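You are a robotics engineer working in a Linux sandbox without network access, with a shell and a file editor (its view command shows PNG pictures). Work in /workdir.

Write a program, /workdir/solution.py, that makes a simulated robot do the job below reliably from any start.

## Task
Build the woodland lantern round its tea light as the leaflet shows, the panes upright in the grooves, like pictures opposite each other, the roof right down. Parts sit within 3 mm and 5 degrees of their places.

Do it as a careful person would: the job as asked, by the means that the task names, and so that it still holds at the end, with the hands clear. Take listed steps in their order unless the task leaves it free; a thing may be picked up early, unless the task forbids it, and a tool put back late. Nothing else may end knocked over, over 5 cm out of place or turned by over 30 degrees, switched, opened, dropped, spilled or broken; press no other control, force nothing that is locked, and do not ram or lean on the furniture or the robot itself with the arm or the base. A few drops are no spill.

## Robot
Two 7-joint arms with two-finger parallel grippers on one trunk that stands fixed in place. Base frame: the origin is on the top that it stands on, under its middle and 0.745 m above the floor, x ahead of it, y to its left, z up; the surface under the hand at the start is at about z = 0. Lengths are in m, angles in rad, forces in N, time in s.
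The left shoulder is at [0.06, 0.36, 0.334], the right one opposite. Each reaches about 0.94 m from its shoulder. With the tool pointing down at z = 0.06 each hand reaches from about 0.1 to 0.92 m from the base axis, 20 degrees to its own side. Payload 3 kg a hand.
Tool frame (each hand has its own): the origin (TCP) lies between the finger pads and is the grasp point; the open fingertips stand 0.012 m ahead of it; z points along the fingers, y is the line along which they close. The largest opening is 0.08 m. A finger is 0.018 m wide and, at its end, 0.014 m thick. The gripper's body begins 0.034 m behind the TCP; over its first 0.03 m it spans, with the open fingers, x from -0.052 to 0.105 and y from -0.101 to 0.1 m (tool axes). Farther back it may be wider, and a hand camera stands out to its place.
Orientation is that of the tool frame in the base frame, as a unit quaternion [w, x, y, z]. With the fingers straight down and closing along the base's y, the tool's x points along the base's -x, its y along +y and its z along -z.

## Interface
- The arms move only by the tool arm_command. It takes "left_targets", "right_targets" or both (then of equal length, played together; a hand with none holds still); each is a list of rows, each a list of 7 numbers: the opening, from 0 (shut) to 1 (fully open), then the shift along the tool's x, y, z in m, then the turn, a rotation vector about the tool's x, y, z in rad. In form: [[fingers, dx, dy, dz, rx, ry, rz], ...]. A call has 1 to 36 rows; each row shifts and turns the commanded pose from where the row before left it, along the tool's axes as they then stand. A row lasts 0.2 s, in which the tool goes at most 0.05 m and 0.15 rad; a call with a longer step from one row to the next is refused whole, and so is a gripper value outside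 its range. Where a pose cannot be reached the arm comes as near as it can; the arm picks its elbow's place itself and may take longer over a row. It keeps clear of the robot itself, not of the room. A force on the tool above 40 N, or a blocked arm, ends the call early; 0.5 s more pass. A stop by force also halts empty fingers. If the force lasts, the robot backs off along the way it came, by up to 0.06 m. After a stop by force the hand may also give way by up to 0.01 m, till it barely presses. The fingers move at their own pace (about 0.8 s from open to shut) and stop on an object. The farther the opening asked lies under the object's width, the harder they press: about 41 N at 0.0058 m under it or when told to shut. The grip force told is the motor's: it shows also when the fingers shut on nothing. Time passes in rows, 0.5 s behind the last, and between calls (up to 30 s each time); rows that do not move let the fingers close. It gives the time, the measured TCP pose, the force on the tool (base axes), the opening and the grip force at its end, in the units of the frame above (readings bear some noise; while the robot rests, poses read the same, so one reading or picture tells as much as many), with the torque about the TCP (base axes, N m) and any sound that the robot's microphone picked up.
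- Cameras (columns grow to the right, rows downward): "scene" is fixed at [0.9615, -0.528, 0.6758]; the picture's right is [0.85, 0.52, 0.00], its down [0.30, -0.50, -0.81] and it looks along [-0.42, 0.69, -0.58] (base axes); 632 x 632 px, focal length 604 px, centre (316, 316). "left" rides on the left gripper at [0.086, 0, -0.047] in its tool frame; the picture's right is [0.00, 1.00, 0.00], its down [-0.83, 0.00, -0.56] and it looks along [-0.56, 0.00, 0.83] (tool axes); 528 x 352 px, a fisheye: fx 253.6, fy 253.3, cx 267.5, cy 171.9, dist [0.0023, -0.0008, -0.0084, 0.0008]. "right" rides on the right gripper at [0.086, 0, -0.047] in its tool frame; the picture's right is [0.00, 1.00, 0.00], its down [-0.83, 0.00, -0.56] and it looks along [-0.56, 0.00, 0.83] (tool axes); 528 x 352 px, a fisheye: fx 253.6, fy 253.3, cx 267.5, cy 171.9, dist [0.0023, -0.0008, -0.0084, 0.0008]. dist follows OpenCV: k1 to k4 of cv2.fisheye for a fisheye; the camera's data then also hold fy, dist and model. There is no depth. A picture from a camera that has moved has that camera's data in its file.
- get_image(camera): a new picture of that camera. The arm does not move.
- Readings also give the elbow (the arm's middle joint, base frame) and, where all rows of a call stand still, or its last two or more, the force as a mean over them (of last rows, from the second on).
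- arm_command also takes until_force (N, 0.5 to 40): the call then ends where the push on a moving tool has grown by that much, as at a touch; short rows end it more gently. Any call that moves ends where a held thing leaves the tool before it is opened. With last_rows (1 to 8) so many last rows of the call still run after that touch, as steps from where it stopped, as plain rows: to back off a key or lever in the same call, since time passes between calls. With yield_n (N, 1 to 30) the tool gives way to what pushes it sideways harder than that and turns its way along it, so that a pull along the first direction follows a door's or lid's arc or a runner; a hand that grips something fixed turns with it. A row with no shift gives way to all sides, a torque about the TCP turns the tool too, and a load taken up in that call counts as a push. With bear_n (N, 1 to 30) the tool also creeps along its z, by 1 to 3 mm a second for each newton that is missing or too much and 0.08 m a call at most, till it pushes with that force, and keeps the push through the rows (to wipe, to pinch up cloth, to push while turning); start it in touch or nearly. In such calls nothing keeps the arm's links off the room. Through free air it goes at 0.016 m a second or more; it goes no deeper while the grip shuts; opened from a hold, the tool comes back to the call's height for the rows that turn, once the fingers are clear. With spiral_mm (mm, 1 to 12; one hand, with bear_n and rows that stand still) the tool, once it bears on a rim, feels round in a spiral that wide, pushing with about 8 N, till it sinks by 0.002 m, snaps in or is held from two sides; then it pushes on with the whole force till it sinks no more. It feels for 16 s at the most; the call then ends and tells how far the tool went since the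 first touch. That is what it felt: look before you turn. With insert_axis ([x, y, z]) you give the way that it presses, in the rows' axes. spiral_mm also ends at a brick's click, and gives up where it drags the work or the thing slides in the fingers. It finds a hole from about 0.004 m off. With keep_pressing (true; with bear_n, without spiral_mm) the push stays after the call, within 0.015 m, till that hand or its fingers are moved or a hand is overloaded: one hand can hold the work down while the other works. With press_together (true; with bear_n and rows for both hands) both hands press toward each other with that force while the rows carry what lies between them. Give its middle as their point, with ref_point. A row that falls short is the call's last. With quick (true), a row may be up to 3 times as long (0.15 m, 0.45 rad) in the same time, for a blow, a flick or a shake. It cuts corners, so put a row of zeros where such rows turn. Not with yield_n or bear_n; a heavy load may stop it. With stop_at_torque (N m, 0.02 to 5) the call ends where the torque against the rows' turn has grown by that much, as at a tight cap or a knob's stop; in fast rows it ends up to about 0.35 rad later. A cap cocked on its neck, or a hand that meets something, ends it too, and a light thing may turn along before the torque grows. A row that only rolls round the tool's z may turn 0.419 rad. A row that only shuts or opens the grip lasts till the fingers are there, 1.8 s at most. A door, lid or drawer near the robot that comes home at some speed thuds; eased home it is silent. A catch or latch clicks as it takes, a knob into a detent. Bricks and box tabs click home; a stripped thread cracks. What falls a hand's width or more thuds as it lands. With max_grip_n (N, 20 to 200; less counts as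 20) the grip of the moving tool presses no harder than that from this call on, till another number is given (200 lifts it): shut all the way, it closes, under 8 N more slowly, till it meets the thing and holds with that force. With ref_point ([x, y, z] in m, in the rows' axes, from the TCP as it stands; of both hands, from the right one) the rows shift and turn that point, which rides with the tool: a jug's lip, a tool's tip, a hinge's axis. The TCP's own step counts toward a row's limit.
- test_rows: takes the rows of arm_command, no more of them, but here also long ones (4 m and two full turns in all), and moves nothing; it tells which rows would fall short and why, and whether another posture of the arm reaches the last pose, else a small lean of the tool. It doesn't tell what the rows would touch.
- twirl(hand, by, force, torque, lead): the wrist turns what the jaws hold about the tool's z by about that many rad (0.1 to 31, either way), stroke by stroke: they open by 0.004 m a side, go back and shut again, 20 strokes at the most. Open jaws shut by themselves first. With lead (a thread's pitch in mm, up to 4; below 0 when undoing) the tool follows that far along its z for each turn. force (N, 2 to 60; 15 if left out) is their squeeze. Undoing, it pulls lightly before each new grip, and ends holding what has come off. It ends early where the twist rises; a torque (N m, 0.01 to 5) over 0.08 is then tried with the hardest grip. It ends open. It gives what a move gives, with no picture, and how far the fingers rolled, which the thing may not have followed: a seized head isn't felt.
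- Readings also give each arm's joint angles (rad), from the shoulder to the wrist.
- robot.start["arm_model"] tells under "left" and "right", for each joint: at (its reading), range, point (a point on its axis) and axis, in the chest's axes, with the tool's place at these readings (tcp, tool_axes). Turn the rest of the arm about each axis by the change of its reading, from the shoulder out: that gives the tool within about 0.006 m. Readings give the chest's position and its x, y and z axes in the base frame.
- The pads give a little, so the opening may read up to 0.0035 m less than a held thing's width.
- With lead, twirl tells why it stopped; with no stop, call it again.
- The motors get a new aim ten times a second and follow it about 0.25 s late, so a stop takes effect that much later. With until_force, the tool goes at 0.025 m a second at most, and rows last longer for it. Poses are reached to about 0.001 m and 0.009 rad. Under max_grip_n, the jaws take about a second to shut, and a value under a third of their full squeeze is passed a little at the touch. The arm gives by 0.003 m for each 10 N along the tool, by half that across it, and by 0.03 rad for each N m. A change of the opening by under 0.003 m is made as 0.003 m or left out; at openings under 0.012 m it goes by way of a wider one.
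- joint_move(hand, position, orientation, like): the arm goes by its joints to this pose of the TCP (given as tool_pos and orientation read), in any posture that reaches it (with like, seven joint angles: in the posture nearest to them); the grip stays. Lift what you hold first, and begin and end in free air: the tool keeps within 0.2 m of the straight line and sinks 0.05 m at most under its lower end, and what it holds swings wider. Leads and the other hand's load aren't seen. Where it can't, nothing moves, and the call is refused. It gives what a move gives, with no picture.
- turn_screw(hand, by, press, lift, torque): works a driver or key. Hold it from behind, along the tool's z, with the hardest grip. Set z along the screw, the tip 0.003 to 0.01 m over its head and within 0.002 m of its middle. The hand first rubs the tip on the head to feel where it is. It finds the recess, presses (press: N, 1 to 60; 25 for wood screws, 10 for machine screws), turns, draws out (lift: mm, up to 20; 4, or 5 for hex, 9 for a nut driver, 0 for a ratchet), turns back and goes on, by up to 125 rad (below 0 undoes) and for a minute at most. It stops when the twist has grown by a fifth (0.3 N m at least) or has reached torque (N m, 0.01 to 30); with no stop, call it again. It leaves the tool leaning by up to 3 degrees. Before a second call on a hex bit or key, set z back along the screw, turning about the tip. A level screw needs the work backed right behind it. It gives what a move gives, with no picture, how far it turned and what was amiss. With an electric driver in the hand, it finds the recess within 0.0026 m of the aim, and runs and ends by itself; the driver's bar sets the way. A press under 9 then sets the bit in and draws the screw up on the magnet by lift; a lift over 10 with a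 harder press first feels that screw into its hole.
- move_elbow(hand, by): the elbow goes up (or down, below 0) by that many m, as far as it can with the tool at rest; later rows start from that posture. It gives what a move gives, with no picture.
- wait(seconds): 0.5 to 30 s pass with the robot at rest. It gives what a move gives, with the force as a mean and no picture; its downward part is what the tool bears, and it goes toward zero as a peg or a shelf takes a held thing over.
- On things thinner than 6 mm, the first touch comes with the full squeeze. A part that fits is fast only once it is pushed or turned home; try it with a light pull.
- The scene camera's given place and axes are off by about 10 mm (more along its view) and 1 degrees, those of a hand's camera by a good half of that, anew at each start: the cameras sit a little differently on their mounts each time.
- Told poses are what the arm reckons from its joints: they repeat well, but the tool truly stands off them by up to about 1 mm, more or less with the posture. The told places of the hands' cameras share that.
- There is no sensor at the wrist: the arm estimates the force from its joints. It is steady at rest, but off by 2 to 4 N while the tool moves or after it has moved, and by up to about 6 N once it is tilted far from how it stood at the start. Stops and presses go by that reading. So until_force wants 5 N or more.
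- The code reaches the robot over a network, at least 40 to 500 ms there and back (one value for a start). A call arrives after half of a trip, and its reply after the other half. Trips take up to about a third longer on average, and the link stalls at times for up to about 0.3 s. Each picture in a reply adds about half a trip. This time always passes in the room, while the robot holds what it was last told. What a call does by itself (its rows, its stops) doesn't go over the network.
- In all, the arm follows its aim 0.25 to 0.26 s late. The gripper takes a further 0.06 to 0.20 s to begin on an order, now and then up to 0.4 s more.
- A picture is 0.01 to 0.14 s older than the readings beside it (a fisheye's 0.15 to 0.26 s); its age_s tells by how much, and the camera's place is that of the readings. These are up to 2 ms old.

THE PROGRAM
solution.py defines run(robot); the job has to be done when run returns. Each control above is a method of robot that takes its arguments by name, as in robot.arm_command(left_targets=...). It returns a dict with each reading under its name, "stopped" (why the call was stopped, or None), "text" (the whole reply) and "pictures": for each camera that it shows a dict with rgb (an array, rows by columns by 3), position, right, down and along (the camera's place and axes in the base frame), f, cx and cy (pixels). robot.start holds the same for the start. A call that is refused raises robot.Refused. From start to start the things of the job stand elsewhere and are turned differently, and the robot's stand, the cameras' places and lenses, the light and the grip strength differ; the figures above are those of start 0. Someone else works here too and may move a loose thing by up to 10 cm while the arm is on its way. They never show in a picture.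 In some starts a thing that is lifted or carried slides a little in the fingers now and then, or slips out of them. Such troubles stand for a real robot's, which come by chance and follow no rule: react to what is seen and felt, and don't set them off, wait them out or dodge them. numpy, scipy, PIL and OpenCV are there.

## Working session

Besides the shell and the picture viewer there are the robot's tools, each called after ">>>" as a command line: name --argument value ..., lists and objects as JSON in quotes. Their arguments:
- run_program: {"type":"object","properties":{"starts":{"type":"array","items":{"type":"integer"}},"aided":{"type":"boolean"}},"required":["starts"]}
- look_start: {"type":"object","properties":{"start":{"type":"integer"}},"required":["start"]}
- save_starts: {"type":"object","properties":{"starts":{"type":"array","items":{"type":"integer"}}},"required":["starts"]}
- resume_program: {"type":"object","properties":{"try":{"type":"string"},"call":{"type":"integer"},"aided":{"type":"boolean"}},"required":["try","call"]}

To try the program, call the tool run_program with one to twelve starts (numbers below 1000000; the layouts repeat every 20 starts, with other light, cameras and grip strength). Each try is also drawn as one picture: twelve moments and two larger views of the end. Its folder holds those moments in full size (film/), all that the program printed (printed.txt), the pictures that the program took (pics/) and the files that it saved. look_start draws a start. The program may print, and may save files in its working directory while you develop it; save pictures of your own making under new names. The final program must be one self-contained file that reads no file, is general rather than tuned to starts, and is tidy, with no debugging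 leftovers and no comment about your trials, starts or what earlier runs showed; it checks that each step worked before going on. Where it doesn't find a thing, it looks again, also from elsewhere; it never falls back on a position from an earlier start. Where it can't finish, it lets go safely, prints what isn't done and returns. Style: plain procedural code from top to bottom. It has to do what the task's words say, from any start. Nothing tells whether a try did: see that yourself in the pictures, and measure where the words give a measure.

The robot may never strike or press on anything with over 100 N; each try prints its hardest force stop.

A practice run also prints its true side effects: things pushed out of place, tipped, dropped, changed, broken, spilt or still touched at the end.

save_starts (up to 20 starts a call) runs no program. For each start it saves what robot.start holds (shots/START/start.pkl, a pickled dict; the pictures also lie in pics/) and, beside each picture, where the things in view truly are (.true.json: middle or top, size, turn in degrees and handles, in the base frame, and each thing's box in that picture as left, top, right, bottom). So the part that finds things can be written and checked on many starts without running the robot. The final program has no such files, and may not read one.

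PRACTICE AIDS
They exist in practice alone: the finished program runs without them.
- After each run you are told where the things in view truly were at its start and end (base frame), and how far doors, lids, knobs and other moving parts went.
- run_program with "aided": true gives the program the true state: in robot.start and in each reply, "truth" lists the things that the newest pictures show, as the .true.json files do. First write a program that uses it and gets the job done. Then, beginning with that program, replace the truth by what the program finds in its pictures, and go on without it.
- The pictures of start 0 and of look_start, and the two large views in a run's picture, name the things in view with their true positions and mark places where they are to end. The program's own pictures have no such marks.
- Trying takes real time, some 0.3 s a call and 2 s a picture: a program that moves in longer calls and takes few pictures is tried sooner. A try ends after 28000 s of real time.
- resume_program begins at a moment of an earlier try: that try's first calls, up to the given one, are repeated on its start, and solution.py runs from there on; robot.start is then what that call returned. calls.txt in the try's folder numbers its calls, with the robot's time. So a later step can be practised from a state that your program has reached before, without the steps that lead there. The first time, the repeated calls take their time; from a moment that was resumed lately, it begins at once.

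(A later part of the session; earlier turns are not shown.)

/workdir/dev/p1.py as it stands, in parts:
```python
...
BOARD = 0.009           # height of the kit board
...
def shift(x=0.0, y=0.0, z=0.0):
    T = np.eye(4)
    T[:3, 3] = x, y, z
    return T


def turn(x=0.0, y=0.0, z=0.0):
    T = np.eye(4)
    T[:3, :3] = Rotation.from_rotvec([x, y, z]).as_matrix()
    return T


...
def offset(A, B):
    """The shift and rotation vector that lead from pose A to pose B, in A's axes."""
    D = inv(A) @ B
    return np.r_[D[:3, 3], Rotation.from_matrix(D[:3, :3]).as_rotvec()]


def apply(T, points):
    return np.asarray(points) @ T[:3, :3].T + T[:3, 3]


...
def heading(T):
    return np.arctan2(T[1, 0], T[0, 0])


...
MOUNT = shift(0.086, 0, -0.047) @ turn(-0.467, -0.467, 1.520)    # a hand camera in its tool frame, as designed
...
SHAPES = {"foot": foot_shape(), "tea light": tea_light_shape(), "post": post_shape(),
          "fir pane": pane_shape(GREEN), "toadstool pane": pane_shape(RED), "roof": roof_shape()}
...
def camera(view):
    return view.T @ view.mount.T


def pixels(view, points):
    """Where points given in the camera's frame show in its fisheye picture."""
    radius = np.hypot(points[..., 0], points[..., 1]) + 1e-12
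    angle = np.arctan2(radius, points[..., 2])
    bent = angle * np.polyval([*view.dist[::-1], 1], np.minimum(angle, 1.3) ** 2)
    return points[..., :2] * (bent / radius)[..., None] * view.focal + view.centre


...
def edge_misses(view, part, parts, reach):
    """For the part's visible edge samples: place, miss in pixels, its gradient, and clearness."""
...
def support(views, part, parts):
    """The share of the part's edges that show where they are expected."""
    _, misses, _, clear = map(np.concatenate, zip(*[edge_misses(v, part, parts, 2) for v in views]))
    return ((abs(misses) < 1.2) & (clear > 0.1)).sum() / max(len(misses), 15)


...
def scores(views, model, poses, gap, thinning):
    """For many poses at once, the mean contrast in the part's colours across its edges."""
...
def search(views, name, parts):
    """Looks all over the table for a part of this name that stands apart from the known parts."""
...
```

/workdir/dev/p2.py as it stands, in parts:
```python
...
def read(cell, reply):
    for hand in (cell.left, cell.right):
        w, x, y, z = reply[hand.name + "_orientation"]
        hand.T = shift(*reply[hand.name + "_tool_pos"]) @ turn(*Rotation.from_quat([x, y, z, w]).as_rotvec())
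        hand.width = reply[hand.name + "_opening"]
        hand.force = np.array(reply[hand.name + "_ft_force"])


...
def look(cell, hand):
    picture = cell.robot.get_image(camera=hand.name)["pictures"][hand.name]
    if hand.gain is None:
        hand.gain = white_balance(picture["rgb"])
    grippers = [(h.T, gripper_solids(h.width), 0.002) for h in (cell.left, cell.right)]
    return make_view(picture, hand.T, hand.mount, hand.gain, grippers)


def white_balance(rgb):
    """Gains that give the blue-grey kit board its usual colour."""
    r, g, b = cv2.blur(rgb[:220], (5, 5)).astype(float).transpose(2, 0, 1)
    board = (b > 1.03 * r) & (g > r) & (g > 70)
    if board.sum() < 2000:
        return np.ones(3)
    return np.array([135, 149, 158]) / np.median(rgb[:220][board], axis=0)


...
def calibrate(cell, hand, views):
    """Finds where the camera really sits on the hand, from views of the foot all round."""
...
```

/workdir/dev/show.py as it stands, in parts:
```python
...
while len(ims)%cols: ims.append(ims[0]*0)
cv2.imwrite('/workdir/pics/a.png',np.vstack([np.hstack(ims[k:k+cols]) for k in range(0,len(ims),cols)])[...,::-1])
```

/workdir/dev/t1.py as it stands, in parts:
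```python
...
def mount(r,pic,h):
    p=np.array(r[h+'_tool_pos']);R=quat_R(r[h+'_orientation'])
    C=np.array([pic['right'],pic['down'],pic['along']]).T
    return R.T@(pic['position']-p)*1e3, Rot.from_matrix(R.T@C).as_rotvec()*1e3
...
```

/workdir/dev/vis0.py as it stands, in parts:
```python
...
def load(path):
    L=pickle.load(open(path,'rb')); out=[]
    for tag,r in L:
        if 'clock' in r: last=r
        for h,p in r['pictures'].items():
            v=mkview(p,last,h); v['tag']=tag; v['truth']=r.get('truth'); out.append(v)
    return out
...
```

>>> run_program --starts '[3,6,10,13,17,18]' --aided true

```text
start 3: the program ran to its end; ended at 60 s after 32 calls; force stops 0; side effects: none; picture: runs/009_start3/film.png
truly, at the start (base frame, m): electric tea light middle [0.578, 0.217, 0.028], turned 100.0 degrees; grooved post middle [0.36, 0.196, 0.059], turned 90.0 degrees; grooved post middle [0.36, 0.242, 0.059], turned 90.0 degrees; grooved post middle [0.36, 0.288, 0.059], turned 90.0 degrees; grooved post middle [0.36, 0.334, 0.059], turned 90.0 degrees; fir pane middle [0.365, -0.115, 0.05], turned 90.0 degrees; toadstool pane middle [0.365, -0.22, 0.05], turned 90.0 degrees; toadstool pane middle [0.46, -0.115, 0.05], turned 90.0 degrees; fir pane middle [0.46, -0.22, 0.05], turned 90.0 degrees; lantern roof middle [0.45, 0.328, 0.036], turned -77.0 degrees; lantern foot middle [0.44, 0.05, 0.019], turned 90.0 degrees; lantern kit board middle [0.475, 0.05, 0.012], turned 90.0 degrees
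truly, at the end (base frame, m): electric tea light middle [0.578, 0.217, 0.028], turned 100.0 degrees; grooved post middle [0.36, 0.196, 0.059], turned 90.0 degrees; grooved post middle [0.36, 0.242, 0.059], turned 90.0 degrees; grooved post middle [0.36, 0.288, 0.059], turned 90.0 degrees; grooved post middle [0.36, 0.334, 0.059], turned 90.0 degrees; fir pane middle [0.365, -0.115, 0.05], turned 90.0 degrees; toadstool pane middle [0.365, -0.22, 0.05], turned 90.0 degrees; toadstool pane middle [0.46, -0.115, 0.05], turned 90.0 degrees; fir pane middle [0.46, -0.22, 0.05], turned 90.0 degrees; lantern roof middle [0.45, 0.328, 0.036], turned -77.0 degrees; lantern foot middle [0.44, 0.05, 0.019], turned 90.0 degrees; lantern kit board middle [0.475, 0.05, 0.012], turned 90.0 degrees; lantern leaflet middle [0.189, -0.027, 0.133], turned 95.0 degrees
None [0.3 0.4 0.3 4.1 0.2 6.9]
None [-0.2 -0.2  0.4 -0.2 -1.7  2. ]
 calls 33 cpu 2

start 6: the program ran to its end; ended at 47 s after 32 calls; force stops 0; side effects: none; picture: runs/009_start6/film.png
truly, at the start (base frame, m): electric tea light middle [0.68, 0.186, 0.028], turned 48.0 degrees; grooved post middle [0.46, 0.246, 0.059], turned 90.0 degrees; grooved post middle [0.46, 0.292, 0.059], turned 90.0 degrees; grooved post middle [0.46, 0.338, 0.059], turned 90.0 degrees; grooved post middle [0.46, 0.384, 0.059], turned 90.0 degrees; fir pane middle [0.465, -0.065, 0.05], turned 90.0 degrees; toadstool pane middle [0.465, -0.17, 0.05], turned 90.0 degrees; toadstool pane middle [0.56, -0.065, 0.05], turned 90.0 degrees; fir pane middle [0.56, -0.17, 0.05], turned 90.0 degrees; lantern roof middle [0.573, 0.351, 0.036], turned -30.0 degrees; lantern foot middle [0.54, 0.1, 0.019], turned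 90.0 degrees; lantern kit board middle [0.575, 0.1, 0.012], turned 90.0 degrees; lantern leaflet middle [0.279, 0.064, 0.133], turned 92.0 degrees
truly, at the end (base frame, m): electric tea light middle [0.68, 0.186, 0.028], turned 48.0 degrees; grooved post middle [0.46, 0.246, 0.059], turned 90.0 degrees; grooved post middle [0.46, 0.292, 0.059], turned 90.0 degrees; grooved post middle [0.46, 0.338, 0.059], turned 90.0 degrees; grooved post middle [0.46, 0.384, 0.059], turned 90.0 degrees; fir pane middle [0.465, -0.065, 0.05], turned 90.0 degrees; toadstool pane middle [0.465, -0.17, 0.05], turned 90.0 degrees; toadstool pane middle [0.56, -0.065, 0.05], turned 90.0 degrees; fir pane middle [0.56, -0.17, 0.05], turned 90.0 degrees; lantern roof middle [0.573, 0.351, 0.036], turned -30.0 degrees; lantern leaflet middle [0.279, 0.064, 0.133], turned 92.0 degrees; lantern foot middle [0.54, 0.1, 0.019], turned 90.0 degrees; lantern kit board middle [0.575, 0.1, 0.012], turned 90.0 degrees
None [ 0.  -0.1 -0.3  0.6  0.2  8.9]
None [-0.4  0.4 -0.4  1.4  2.3  6.2]
 calls 33 cpu 2

start 10: the program ran to its end; ended at 53 s after 32 calls; force stops 0; side effects: none; picture: runs/009_start10/film.png
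truly, at the start (base frame, m): electric tea light middle [0.667, 0.011, 0.028], turned -173.0 degrees; grooved post middle [0.41, 0.046, 0.059], turned 90.0 degrees; grooved post middle [0.41, 0.092, 0.059], turned 90.0 degrees; grooved post middle [0.41, 0.138, 0.059], turned 90.0 degrees; grooved post middle [0.41, 0.184, 0.059], turned 90.0 degrees; fir pane middle [0.415, -0.265, 0.05], turned 90.0 degrees; toadstool pane middle [0.415, -0.37, 0.05], turned 90.0 degrees; toadstool pane middle [0.51, -0.265, 0.05], turned 90.0 degrees; fir pane middle [0.51, -0.37, 0.05], turned 90.0 degrees; lantern roof middle [0.572, 0.139, 0.036], turned 1.0 degrees; lantern foot middle [0.49, -0.1, 0.019], turned 90.0 degrees; lantern kit board middle [0.525, -0.1, 0.012], turned 90.0 degrees; lantern leaflet middle [0.25, -0.132, 0.133], turned 90.0 degrees
truly, at the end (base frame, m): electric tea light middle [0.667, 0.011, 0.028], turned -173.0 degrees; grooved post middle [0.41, 0.046, 0.059], turned 90.0 degrees; grooved post middle [0.41, 0.092, 0.059], turned 90.0 degrees; grooved post middle [0.41, 0.138, 0.059], turned 90.0 degrees; grooved post middle [0.41, 0.184, 0.059], turned 90.0 degrees; fir pane middle [0.415, -0.265, 0.05], turned 90.0 degrees; toadstool pane middle [0.415, -0.37, 0.05], turned 90.0 degrees; toadstool pane middle [0.51, -0.265, 0.05], turned 90.0 degrees; fir pane middle [0.51, -0.37, 0.05], turned 90.0 degrees; lantern roof middle [0.572, 0.139, 0.036], turned 1.0 degrees; lantern foot middle [0.49, -0.1, 0.019], turned 90.0 degrees; lantern leaflet middle [0.25, -0.132, 0.133], turned 90.0 degrees; lantern kit board middle [0.525, -0.1, 0.012], turned 90.0 degrees
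None [-0.   0.6  0.1  2.7  4.4  6.5]
None [ 0.3 -0.1  0.5 -0.8 -3.6  8. ]
 calls 33 cpu 3

start 13: the program ran to its end; ended at 49 s after 32 calls; force stops 0; side effects: none; picture: runs/009_start13/film.png
truly, at the start (base frame, m): electric tea light middle [0.688, -0.01, 0.028], turned -147.0 degrees; grooved post middle [0.46, 0.046, 0.059], turned 90.0 degrees; grooved post middle [0.46, 0.092, 0.059], turned 90.0 degrees; grooved post middle [0.46, 0.138, 0.059], turned 90.0 degrees; grooved post middle [0.46, 0.184, 0.059], turned 90.0 degrees; fir pane middle [0.465, -0.265, 0.05], turned 90.0 degrees; toadstool pane middle [0.465, -0.37, 0.05], turned 90.0 degrees; toadstool pane middle [0.56, -0.265, 0.05], turned 90.0 degrees; fir pane middle [0.56, -0.37, 0.05], turned 90.0 degrees; lantern roof middle [0.619, 0.176, 0.036], turned -164.0 degrees; lantern leaflet middle [0.279, -0.112, 0.133], turned 85.0 degrees; lantern foot middle [0.54, -0.1, 0.019], turned 90.0 degrees; lantern kit board middle [0.575, -0.1, 0.012], turned 90.0 degrees
truly, at the end (base frame, m): electric tea light middle [0.688, -0.01, 0.028], turned -147.0 degrees; grooved post middle [0.46, 0.046, 0.059], turned 90.0 degrees; grooved post middle [0.46, 0.092, 0.059], turned 90.0 degrees; grooved post middle [0.46, 0.138, 0.059], turned 90.0 degrees; grooved post middle [0.46, 0.184, 0.059], turned 90.0 degrees; fir pane middle [0.465, -0.265, 0.05], turned 90.0 degrees; toadstool pane middle [0.465, -0.37, 0.05], turned 90.0 degrees; toadstool pane middle [0.56, -0.265, 0.05], turned 90.0 degrees; fir pane middle [0.56, -0.37, 0.05], turned 90.0 degrees; lantern roof middle [0.619, 0.176, 0.036], turned -164.0 degrees; lantern leaflet middle [0.279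, -0.112, 0.133], turned 85.0 degrees; lantern foot middle [0.54, -0.1, 0.019], turned 90.0 degrees; lantern kit board middle [0.575, -0.1, 0.012], turned 90.0 degrees
None [ 0.7 -0.5  0.4 -1.7 -1.5  1. ]
None [-0.7 -0.6 -0.2 -2.6  4.3  5.8]
 calls 33 cpu 3

start 17: the program ran to its end; ended at 54 s after 32 calls; force stops 0; side effects: none; picture: runs/009_start17/film.png
truly, at the start (base frame, m): electric tea light middle [0.611, 0.171, 0.028], turned -55.0 degrees; grooved post middle [0.36, 0.246, 0.059], turned 90.0 degrees; grooved post middle [0.36, 0.292, 0.059], turned 90.0 degrees; grooved post middle [0.36, 0.338, 0.059], turned 90.0 degrees; grooved post middle [0.36, 0.384, 0.059], turned 90.0 degrees; fir pane middle [0.365, -0.065, 0.05], turned 90.0 degrees; toadstool pane middle [0.365, -0.17, 0.05], turned 90.0 degrees; toadstool pane middle [0.46, -0.065, 0.05], turned 90.0 degrees; fir pane middle [0.46, -0.17, 0.05], turned 90.0 degrees; lantern roof middle [0.493, 0.3, 0.036], turned -81.0 degrees; lantern foot middle [0.44, 0.1, 0.019], turned 90.0 degrees; lantern kit board middle [0.475, 0.1, 0.012], turned 90.0 degrees; lantern leaflet middle [0.192, 0.033, 0.133], turned 89.0 degrees
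truly, at the end (base frame, m): electric tea light middle [0.611, 0.171, 0.028], turned -55.0 degrees; grooved post middle [0.36, 0.246, 0.059], turned 90.0 degrees; grooved post middle [0.36, 0.292, 0.059], turned 90.0 degrees; grooved post middle [0.36, 0.338, 0.059], turned 90.0 degrees; grooved post middle [0.36, 0.384, 0.059], turned 90.0 degrees; fir pane middle [0.365, -0.065, 0.05], turned 90.0 degrees; toadstool pane middle [0.365, -0.17, 0.05], turned 90.0 degrees; toadstool pane middle [0.46, -0.065, 0.05], turned 90.0 degrees; fir pane middle [0.46, -0.17, 0.05], turned 90.0 degrees; lantern roof middle [0.493, 0.3, 0.036], turned -81.0 degrees; lantern foot middle [0.44, 0.1, 0.019], turned 90.0 degrees; lantern kit board middle [0.475, 0.1, 0.012], turned 90.0 degrees; lantern leaflet middle [0.192, 0.033, 0.133], turned 89.0 degrees
None [ 0.5  0.5 -0.4  1.3  0.2  6.2]
None [ 0.1  0.4  0.4 -2.6  2.3  5.8]
 calls 33 cpu 3

start 18: the program ran to its end; ended at 54 s after 32 calls; force stops 0; side effects: none; picture: runs/009_start18/film.png
truly, at the start (base frame, m): electric tea light middle [0.565, 0.091, 0.028], turned 168.0 degrees; grooved post middle [0.36, 0.146, 0.059], turned 90.0 degrees; grooved post middle [0.36, 0.192, 0.059], turned 90.0 degrees; grooved post middle [0.36, 0.238, 0.059], turned 90.0 degrees; grooved post middle [0.36, 0.284, 0.059], turned 90.0 degrees; fir pane middle [0.365, -0.165, 0.05], turned 90.0 degrees; toadstool pane middle [0.365, -0.27, 0.05], turned 90.0 degrees; toadstool pane middle [0.46, -0.165, 0.05], turned 90.0 degrees; fir pane middle [0.46, -0.27, 0.05], turned 90.0 degrees; lantern roof middle [0.544, 0.325, 0.036], turned 55.0 degrees; lantern kit board middle [0.475, 0.0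, 0.012], turned 90.0 degrees; lantern foot middle [0.44, 0.0, 0.019], turned 90.0 degrees
truly, at the end (base frame, m): electric tea light middle [0.565, 0.091, 0.028], turned 168.0 degrees; grooved post middle [0.36, 0.146, 0.059], turned 90.0 degrees; grooved post middle [0.36, 0.192, 0.059], turned 90.0 degrees; grooved post middle [0.36, 0.238, 0.059], turned 90.0 degrees; grooved post middle [0.36, 0.284, 0.059], turned 90.0 degrees; fir pane middle [0.365, -0.165, 0.05], turned 90.0 degrees; toadstool pane middle [0.365, -0.27, 0.05], turned 90.0 degrees; toadstool pane middle [0.46, -0.165, 0.05], turned 90.0 degrees; fir pane middle [0.46, -0.27, 0.05], turned 90.0 degrees; lantern roof middle [0.544, 0.325, 0.036], turned 55.0 degrees; lantern foot middle [0.44, 0.0, 0.019], turned 90.0 degrees; lantern kit board middle [0.475, 0.0, 0.012], turned 90.0 degrees; lantern leaflet middle [0.18, -0.063, 0.133], turned 88.0 degrees
None [ 0.3 -0.1 -0.7  1.7 -5.6  4.8]
None [-0.1  0.2 -0.5 -2.4  2.3  3.8]
 calls 33 cpu 3
```

```bash
cd /workdir; cat runs/009_start6/log.txt; grep -hv "^None" runs/009_*/log.txt; cat runs/009_*/log.txt | grep None | tr -d 'None[]' | awk '{m=0;for(i=1;i<=3;i++) if($i^2>m)m=$i^2; if(m>1.5)print}'
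cat > dev/dv.py <<'E'
import sys,pickle,cv2,numpy as np,time,glob
np.set_printoptions(precision=3,suppress=True,linewidth=200)
exec(open('/workdir/dev/p1.py').read()+open('/workdir/dev/p2.py').read())
class Replay:
    class Refused(Exception): pass
    def __init__(s,run): s.log=pickle.load(open(f'/workdir/runs/{run}/log.pkl','rb')); s.start=s.log[0][2]; s.i=0
    def __getattr__(s,k):
        def f(**kw):
            s.i+=1
            if s.i>=len(s.log) or s.log[s.i][0]!=k: raise EOFError(f'diverged at {s.i}')
            return s.log[s.i][2]
        return f
def newcell(robot):
    left, right = (Record(name=name, side=side, on=None, opening=0.08, gain=None, mount=Record(T=MOUNT, on=None)) for name, side in (("left", 1), ("right", -1)))
    cell = Record(robot=robot, left=left, right=right, foot=None, parts=[]); read(cell,robot.start); return cell
def allviews(run):
    R=Replay(run); cell=newcell(R); out=[]
    for i,(k,kw,r) in enumerate(R.log[1:],1):
        if k=='get_image' and kw['camera']!='scene':
            R.i=i-1; v=look(cell,getattr(cell,kw['camera'])); v.h=kw['camera']; v.i=i; v.truth=r.get('truth'); out.append(v)
        elif 'clock' in r: read(cell,r)
    return cell,out
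def overlay(v,targets,parts,Z=3,reach=2,pad=12,size=None):
    im=cv2.resize(np.clip(v.image,0,255).astype(np.uint8),None,fx=Z,fy=Z,interpolation=cv2.INTER_CUBIC); U=[]
    for t in targets:
        P,m,g,c=edge_misses(v,t,parts,reach)
        if not len(P): continue
        uv=pixels(v,apply(inv(camera(v)),P)); U.append(uv)
        for a,mm,cc in zip(uv,m,c):
            cv2.circle(im,tuple(np.round((a+.5)*Z-.5).astype(int)),max(1,Z//3),(0,0,255) if cc<.1 else (0,255,0) if abs(mm)<.6 else (255,255,0) if abs(mm)<1.2 else (255,0,255),-1)
    if size:
        U=np.concatenate(U) if U else np.array([[0,0],[528,352]]); lo,hi=U.min(0)-pad,U.max(0)+pad; c=(lo+hi)/2; s=min(size[0]/(hi-lo)[0],size[1]/(hi-lo)[1])/Z
        M=np.array([[s,0,size[0]/2-s*Z*c[0]],[0,s,size[1]/2-s*Z*c[1]]]); im=cv2.warpAffine(im,M,size,flags=cv2.INTER_AREA if s<1 else cv2.INTER_LINEAR)
    return im
def sheet(ims,cols=3,out='/workdir/pics/a.png'):
    ims=[np.clip(i,0,255).astype(np.uint8) for i in ims]
    while len(ims)%cols: ims.append(ims[0]*0)
    cv2.imwrite(out,np.vstack([np.hstack(ims[k:k+cols]) for k in range(0,len(ims),cols)])[...,::-1])
def mkpart(name,x,y,z=BOARD,yaw=0): return Record(name=name,T=shift(x,y,z)@turn(z=yaw),on=None)
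E
cat > dev/z.py <<'E'
exec(open('dev/dv.py').read())
cell,V=allviews('009_start6'); sheet([cv2.resize(v.image,None,fx=.8,fy=.8,interpolation=cv2.INTER_AREA) for v in V],4)
E
python3 dev/z.py
```

```text
foot 1.0 [0.53475369 0.09288546 0.00769318]
None [ 0.3 -0.7 -0.  -3.2  3.1 -4.2]
None [ 0.4 -0.5 -0.1 -2.   6.   4. ]
None [ 0.2 -0.4 -0.   0.   2.8  0. ]
None [ 0.1 -0.4 -0.1 -1.5 -2.4  0.3]
None [ 0.   0.   0.  -1.3  3.  -6.2]
None [ 0.5 -0.3  0.2 -1.6 -1.7 -4.2]
None [ 0.   0.1 -0.   5.6 -2.1  0.4]
None [ 0.1  0.7 -0.2 -0.   6.  -2. ]
None [-0.7  0.5  0.4 -1.4 -4.2 -0. ]
None [-0.6 -0.1 -0.3 -3.3 -2.7 -0.8]
None [ 0.  -0.1 -0.3  0.6  0.2  8.9]
None [-0.4  0.4 -0.4  1.4  2.3  6.2]
foot 0.9947368421052631 [ 0.48378222 -0.10537871  0.00843381]
foot 0.9947368421052631 [ 0.52514309 -0.1017232   0.00885475]
foot 0.9738219895287958 [0.43295328 0.10962865 0.01005098]
foot 0.9947368421052631 [ 0.44003216 -0.00108759  0.00802404]
foot 0.9947643979057592 [0.43731318 0.04862579 0.00957914]
foot 1.0 [0.53475369 0.09288546 0.00769318]
```

View /workdir/pics/a.png

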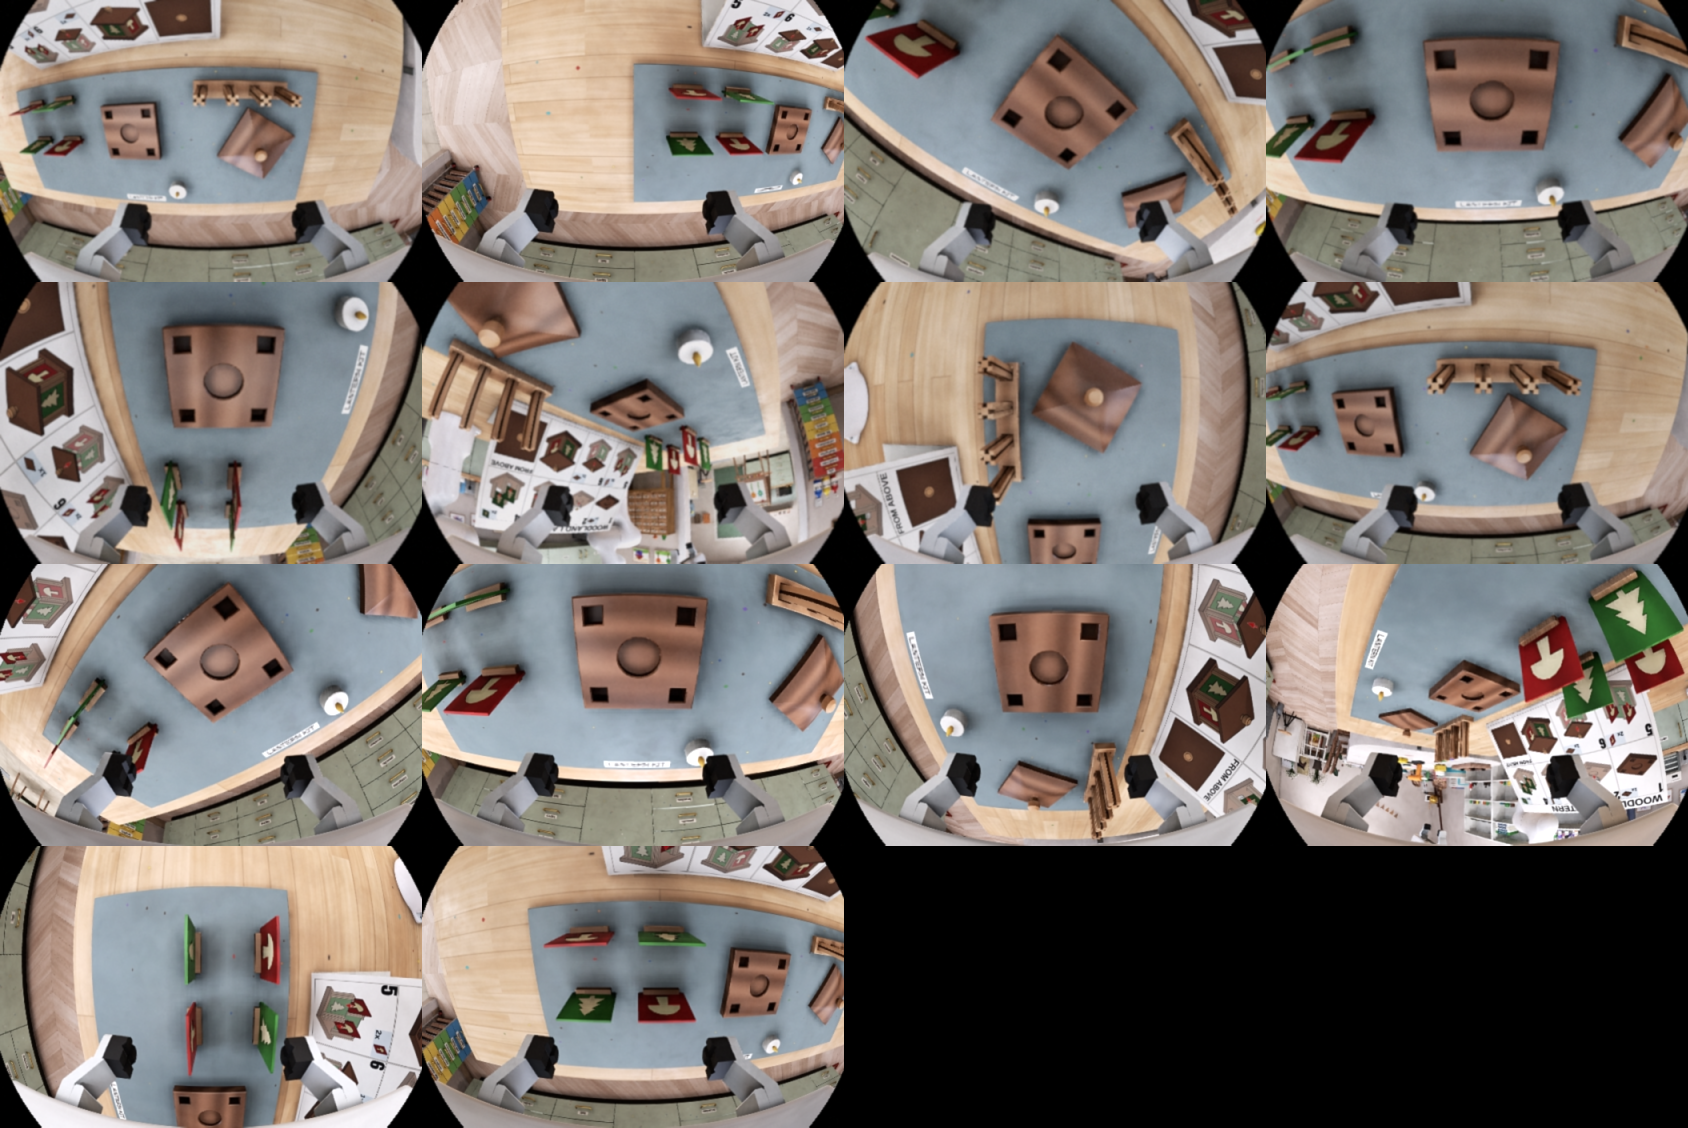

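```bash
cd /workdir; python3 - <<'E'
s=open('dev/p2.py').read()
s=s.replace('''    if hand.gain is None:
        hand.gain = white_balance(picture["rgb"])
''','''    hand.gain = white_balance(picture["rgb"], hand.gain)
''').replace('def white_balance(rgb):','def white_balance(rgb, otherwise):').replace('''    if board.sum() < 2000:
        return np.ones(3)''','''    if board.sum() < 8000:
        return otherwise''').replace('gain=None','gain=np.ones(3)')
open('dev/p2.py','w').write(s)
E
sed -i 's/gain=None/gain=np.ones(3)/' dev/dv.py
cat > dev/z.py <<'E'
exec(open('dev/dv.py').read())
NAMES={'electric tea light':'tea light','grooved post':'post','lantern roof':'roof','lantern foot':'foot'}
for run in sorted(glob.glob('runs/009*')):
    cell,V=allviews(run[5:]); t=time.time()
    TR={}
    for v in V:
        for x in v.truth: TR[(NAMES.get(x['name'],x['name']),*x['centre'])]=x['yaw']
    share,cell.foot=search(V[:1],'foot',[]); good=[]
    for h in (cell.left,cell.right):
        vs=[v for v in V if v.h==h.name]; g=calibrate(cell,h,vs); good+=g
        print(run[5:],h.name,len(g),(offset(MOUNT,h.mount.T)*1e3).round(1),(cell.foot.T[:3,3]*1e3).round(1),'kin',np.abs([offset(v.told,v.T)[:3]*1e3 for v in vs]).max(1).round(1),'sup',np.round([support([v],cell.foot,[]) for v in vs],2))
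    parts=[cell.foot]; out=[]
    for n in ['roof','tea light']+['post']*5+['fir pane']*3+['toadstool pane']*3:
        vs=[V[i] for i in ((1,12,13) if 'pane' in n else (0,6,7))]
        s,p=search(vs,n,parts)
        if p is None: out.append(f'{n[:4]} none'); continue
        k=min((k for k in TR if k[0]==n),key=lambda k:norm(np.array(k[1:3])-p.T[:2,3]))
        e=(p.T[:2,3]-k[1:3])*1e3
        out.append(f'{n[:4]} {s:.2f} ({e[0]:.1f},{e[1]:.1f},{(np.degrees(heading(p.T))-TR[k]+45)%90-45:.0f})')
        if norm(e)<10: parts.append(p)
    print('  ',' | '.join(out),round(time.time()-t))
E
python3 dev/z.py
```

```text
009_start10 left 7 [-0.1 -2.1 -3.7  3.8 -2.2  5.1] [ 490.5 -100.6    9. ] kin [0.1 0.5 0.3 0.5 0.5 0.3 0.2] sup [0.95 0.96 0.93 0.93 0.97 0.99 1.  ]
009_start10 right 7 [ 5.9  6.8  0.4  2.3 -2.8  1.9] [489.9 -99.7   9. ] kin [0.1 0.3 0.5 0.6 0.5 0.3 0.3] sup [0.99 0.89 0.95 0.99 0.97 1.   1.  ]
   roof 0.94 (0.0,0.6,0) | tea  0.91 (0.8,0.3,-7) | post 0.75 (-0.5,0.7,1) | post 0.74 (0.3,0.8,2) | post 0.58 (0.0,0.4,-1) | post 0.64 (-0.1,1.1,-0) | post 0.41 (4.3,10.4,41) | fir  0.91 (-0.4,-0.3,0) | fir  0.73 (0.1,-0.9,0) | fir  0.01 (-14.9,-3.2,32) | toad 0.77 (0.2,-0.0,-0) | toad 0.70 (-0.2,-0.8,-0) | toad 0.19 (-115.9,80.1,-22) 22
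009_start13 left 7 [ -4.6   8.1  -8.3 -13.8   1.9   0.5] [ 540.  -100.6    9. ] kin [0.3 0.3 0.2 0.7 0.3 0.4 0.3] sup [0.98 0.92 0.93 0.95 0.98 0.94 1.  ]
009_start13 right 7 [ -0.6   7.6   6.7 -16.4   7.8  -5.9] [ 539.3 -100.1    9. ] kin [0.2 0.1 0.4 0.9 0.4 0.4 0.5] sup [1.   0.85 0.92 0.87 0.94 1.   0.99]
   roof 0.46 (-76.0,-284.9,-16) | tea  0.86 (-1.3,1.4,-33) | post 0.73 (-0.3,0.1,1) | post 0.72 (-0.6,0.4,1) | post 0.53 (-0.5,0.2,0) | post 0.48 (-0.7,0.5,-1) | post 0.36 (-0.6,-253.6,-1) | fir  0.84 (-1.6,-0.4,-0) | fir  0.65 (-2.0,-1.5,1) | fir  0.08 (-19.8,-5.1,31) | toad 0.88 (-1.7,-1.1,-0) | toad 0.74 (-1.0,-0.6,-1) | toad 0.15 (-2.2,11.8,-6) 22
009_start17 left 7 [ 3.4 -5.8 -5.3 -2.6 -4.9 -0.9] [439.8  99.4   9. ] kin [0.1 0.4 0.3 0.8 0.4 0.4 0.3] sup [0.99 0.92 0.88 0.94 0.96 1.   1.  ]
009_start17 right 7 [  1.4  -0.8   2.  -11.5 -11.5   1.6] [439.1 100.8   9.1] kin [0.4 0.4 0.5 0.8 0.6 0.5 0.5] sup [0.98 0.92 0.89 0.86 0.95 0.99 0.98]
   roof 0.96 (-0.6,0.3,0) | tea  0.92 (-0.2,0.8,-35) | post 0.74 (-0.9,0.4,1) | post 0.73 (-0.9,0.3,2) | post 0.64 (-0.9,0.5,-0) | post 0.62 (-0.7,0.1,2) | post 0.37 (-53.6,-5.0,-30) | fir  0.80 (-1.1,-0.7,0) | fir  0.62 (-0.6,-0.5,-1) | fir  0.13 (0.8,-16.2,4) | toad 0.78 (-0.5,0.1,-0) | toad 0.78 (-0.1,-0.2,0) | toad 0.13 (-3.0,-15.0,-0) 26
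009_start18 left 7 [-0.8  0.7 -2.   1.6  3.5  0.9] [440.   -0.2   9. ] kin [0.3 0.4 0.3 0.9 0.6 0.4 0.3] sup [0.99 0.97 0.85 0.93 0.93 0.97 0.99]
009_start18 right 7 [ 2.3 -0.6  0.2 -5.9 12.1 -6.1] [439.8   1.9   8.9] kin [0.2 0.3 0.4 0.6 0.3 0.4 0.4] sup [1.   0.92 0.97 0.93 0.96 0.99 1.  ]
   roof 0.90 (-0.6,1.2,-0) | tea  0.92 (-1.6,1.0,12) | post 0.74 (-1.0,0.9,-0) | post 0.74 (-0.3,1.6,-0) | post 0.50 (-0.9,1.0,0) | post 0.39 (-0.7,1.0,1) | post 0.32 (-47.2,-0.5,1) | fir  0.84 (-0.6,0.8,0) | fir  0.73 (0.1,0.8,0) | fir  0.14 (-0.3,-15.7,-7) | toad 0.90 (-0.1,0.4,0) | toad 0.84 (-0.1,0.9,0) | toad 0.03 (-0.5,-14.0,-2) 26
009_start3 left 7 [-4.6  0.2 -2.5 -8.2  2.5 -3.1] [439.2  49.    9.1] kin [0.3 0.6 0.3 0.6 0.4 0.1 0.3] sup [0.99 0.98 0.95 0.86 0.96 1.   1.  ]
009_start3 right 7 [ 6.8 -1.2  1.  -6.9 -5.1  1.1] [439.9  50.7   9. ] kin [0.4 0.3 0.4 0.6 0.3 0.4 0.3] sup [1.   0.92 0.95 0.94 0.95 1.   0.99]
   roof 0.05 (-8.2,-293.0,-13) | tea  0.89 (-0.6,-0.5,-10) | post 0.81 (-1.4,-0.0,3) | post 0.74 (-0.5,0.6,1) | post 0.46 (-1.3,0.4,1) | post 0.31 (7.0,13.0,-5) | post 0.31 (7.0,13.0,-5) | fir  0.84 (-0.6,-0.3,0) | fir  0.74 (-0.0,-0.6,0) | fir  0.09 (-0.2,-16.1,-3) | toad 0.89 (-0.1,-0.6,0) | toad 0.83 (0.1,-0.2,0) | toad 0.22 (-0.2,-14.3,5) 25
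009_start6 left 7 [-3.6 -2.5 -6.  -9.  -4.3  6.1] [539.9  98.8   9. ] kin [0.1 0.4 0.3 0.7 0.4 0.4 0.6] sup [0.99 0.89 0.89 0.84 0.93 0.99 1.  ]
009_start6 right 7 [ 4.   5.  -4.4 -4.8  0.5 -3.9] [540.  100.5   9. ] kin [0.3 0.1 0.6 0.5 0.3 0.3 0.5] sup [1.   0.95 0.93 0.98 0.98 1.   1.  ]
   roof 0.94 (-0.9,0.2,0) | tea  0.74 (-0.9,0.2,42) | post 0.81 (0.3,0.2,-0) | post 0.78 (-0.9,0.2,1) | post 0.55 (-0.2,0.3,0) | post 0.52 (-0.6,0.3,-1) | post 0.33 (-50.8,1.6,6) | fir  0.81 (-0.6,-0.3,0) | fir  0.75 (-0.2,-0.5,-0) | fir  0.12 (-1.1,-14.7,-7) | toad 0.92 (-0.4,-0.7,-0) | toad 0.82 (-0.2,-0.0,-0) | toad 0.11 (-0.5,14.6,-10) 23
```

```bash
cd /workdir; cat > dev/z.py <<'E'
exec(open('dev/dv.py').read())
cell,V=allviews('009_start3')
share,cell.foot=search(V[:1],'foot',[]); calibrate(cell,cell.left,[v for v in V if v.h=='left'])
vs=[V[i] for i in (0,6,7)]
p=mkpart('roof',.45,.328,yaw=np.radians(-77)); m=SHAPES['roof']
print(len(m.points),[scores(vs,m,np.array([p.T,cell.foot.T@shift(.0,.015)]),.002,k) for k in (1,2,5)],support(vs,p,[]))
ps=[mkpart('post',.36,.196+.046*k) for k in range(4)]
print([support(vs,q,ps) for q in ps],[support(V[3:6],q,ps) for q in ps])
sheet([overlay(v,[p],[],size=(600,450)) for v in vs]+[overlay(V[i],ps,ps,size=(600,450)) for i in (0,5,6)])
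E
python3 dev/z.py
```

```text
864 [array([0.627, 0.227]), array([0.633, 0.236]), array([0.632, 0.233])] 0.9362745098039216
[np.float64(0.5286624203821656), np.float64(0.3695652173913043), np.float64(0.4076086956521739), np.float64(0.7073732718894009)] [np.float64(0.5756578947368421), np.float64(0.6466666666666666), np.float64(0.7466666666666667), np.float64(0.76)]
```

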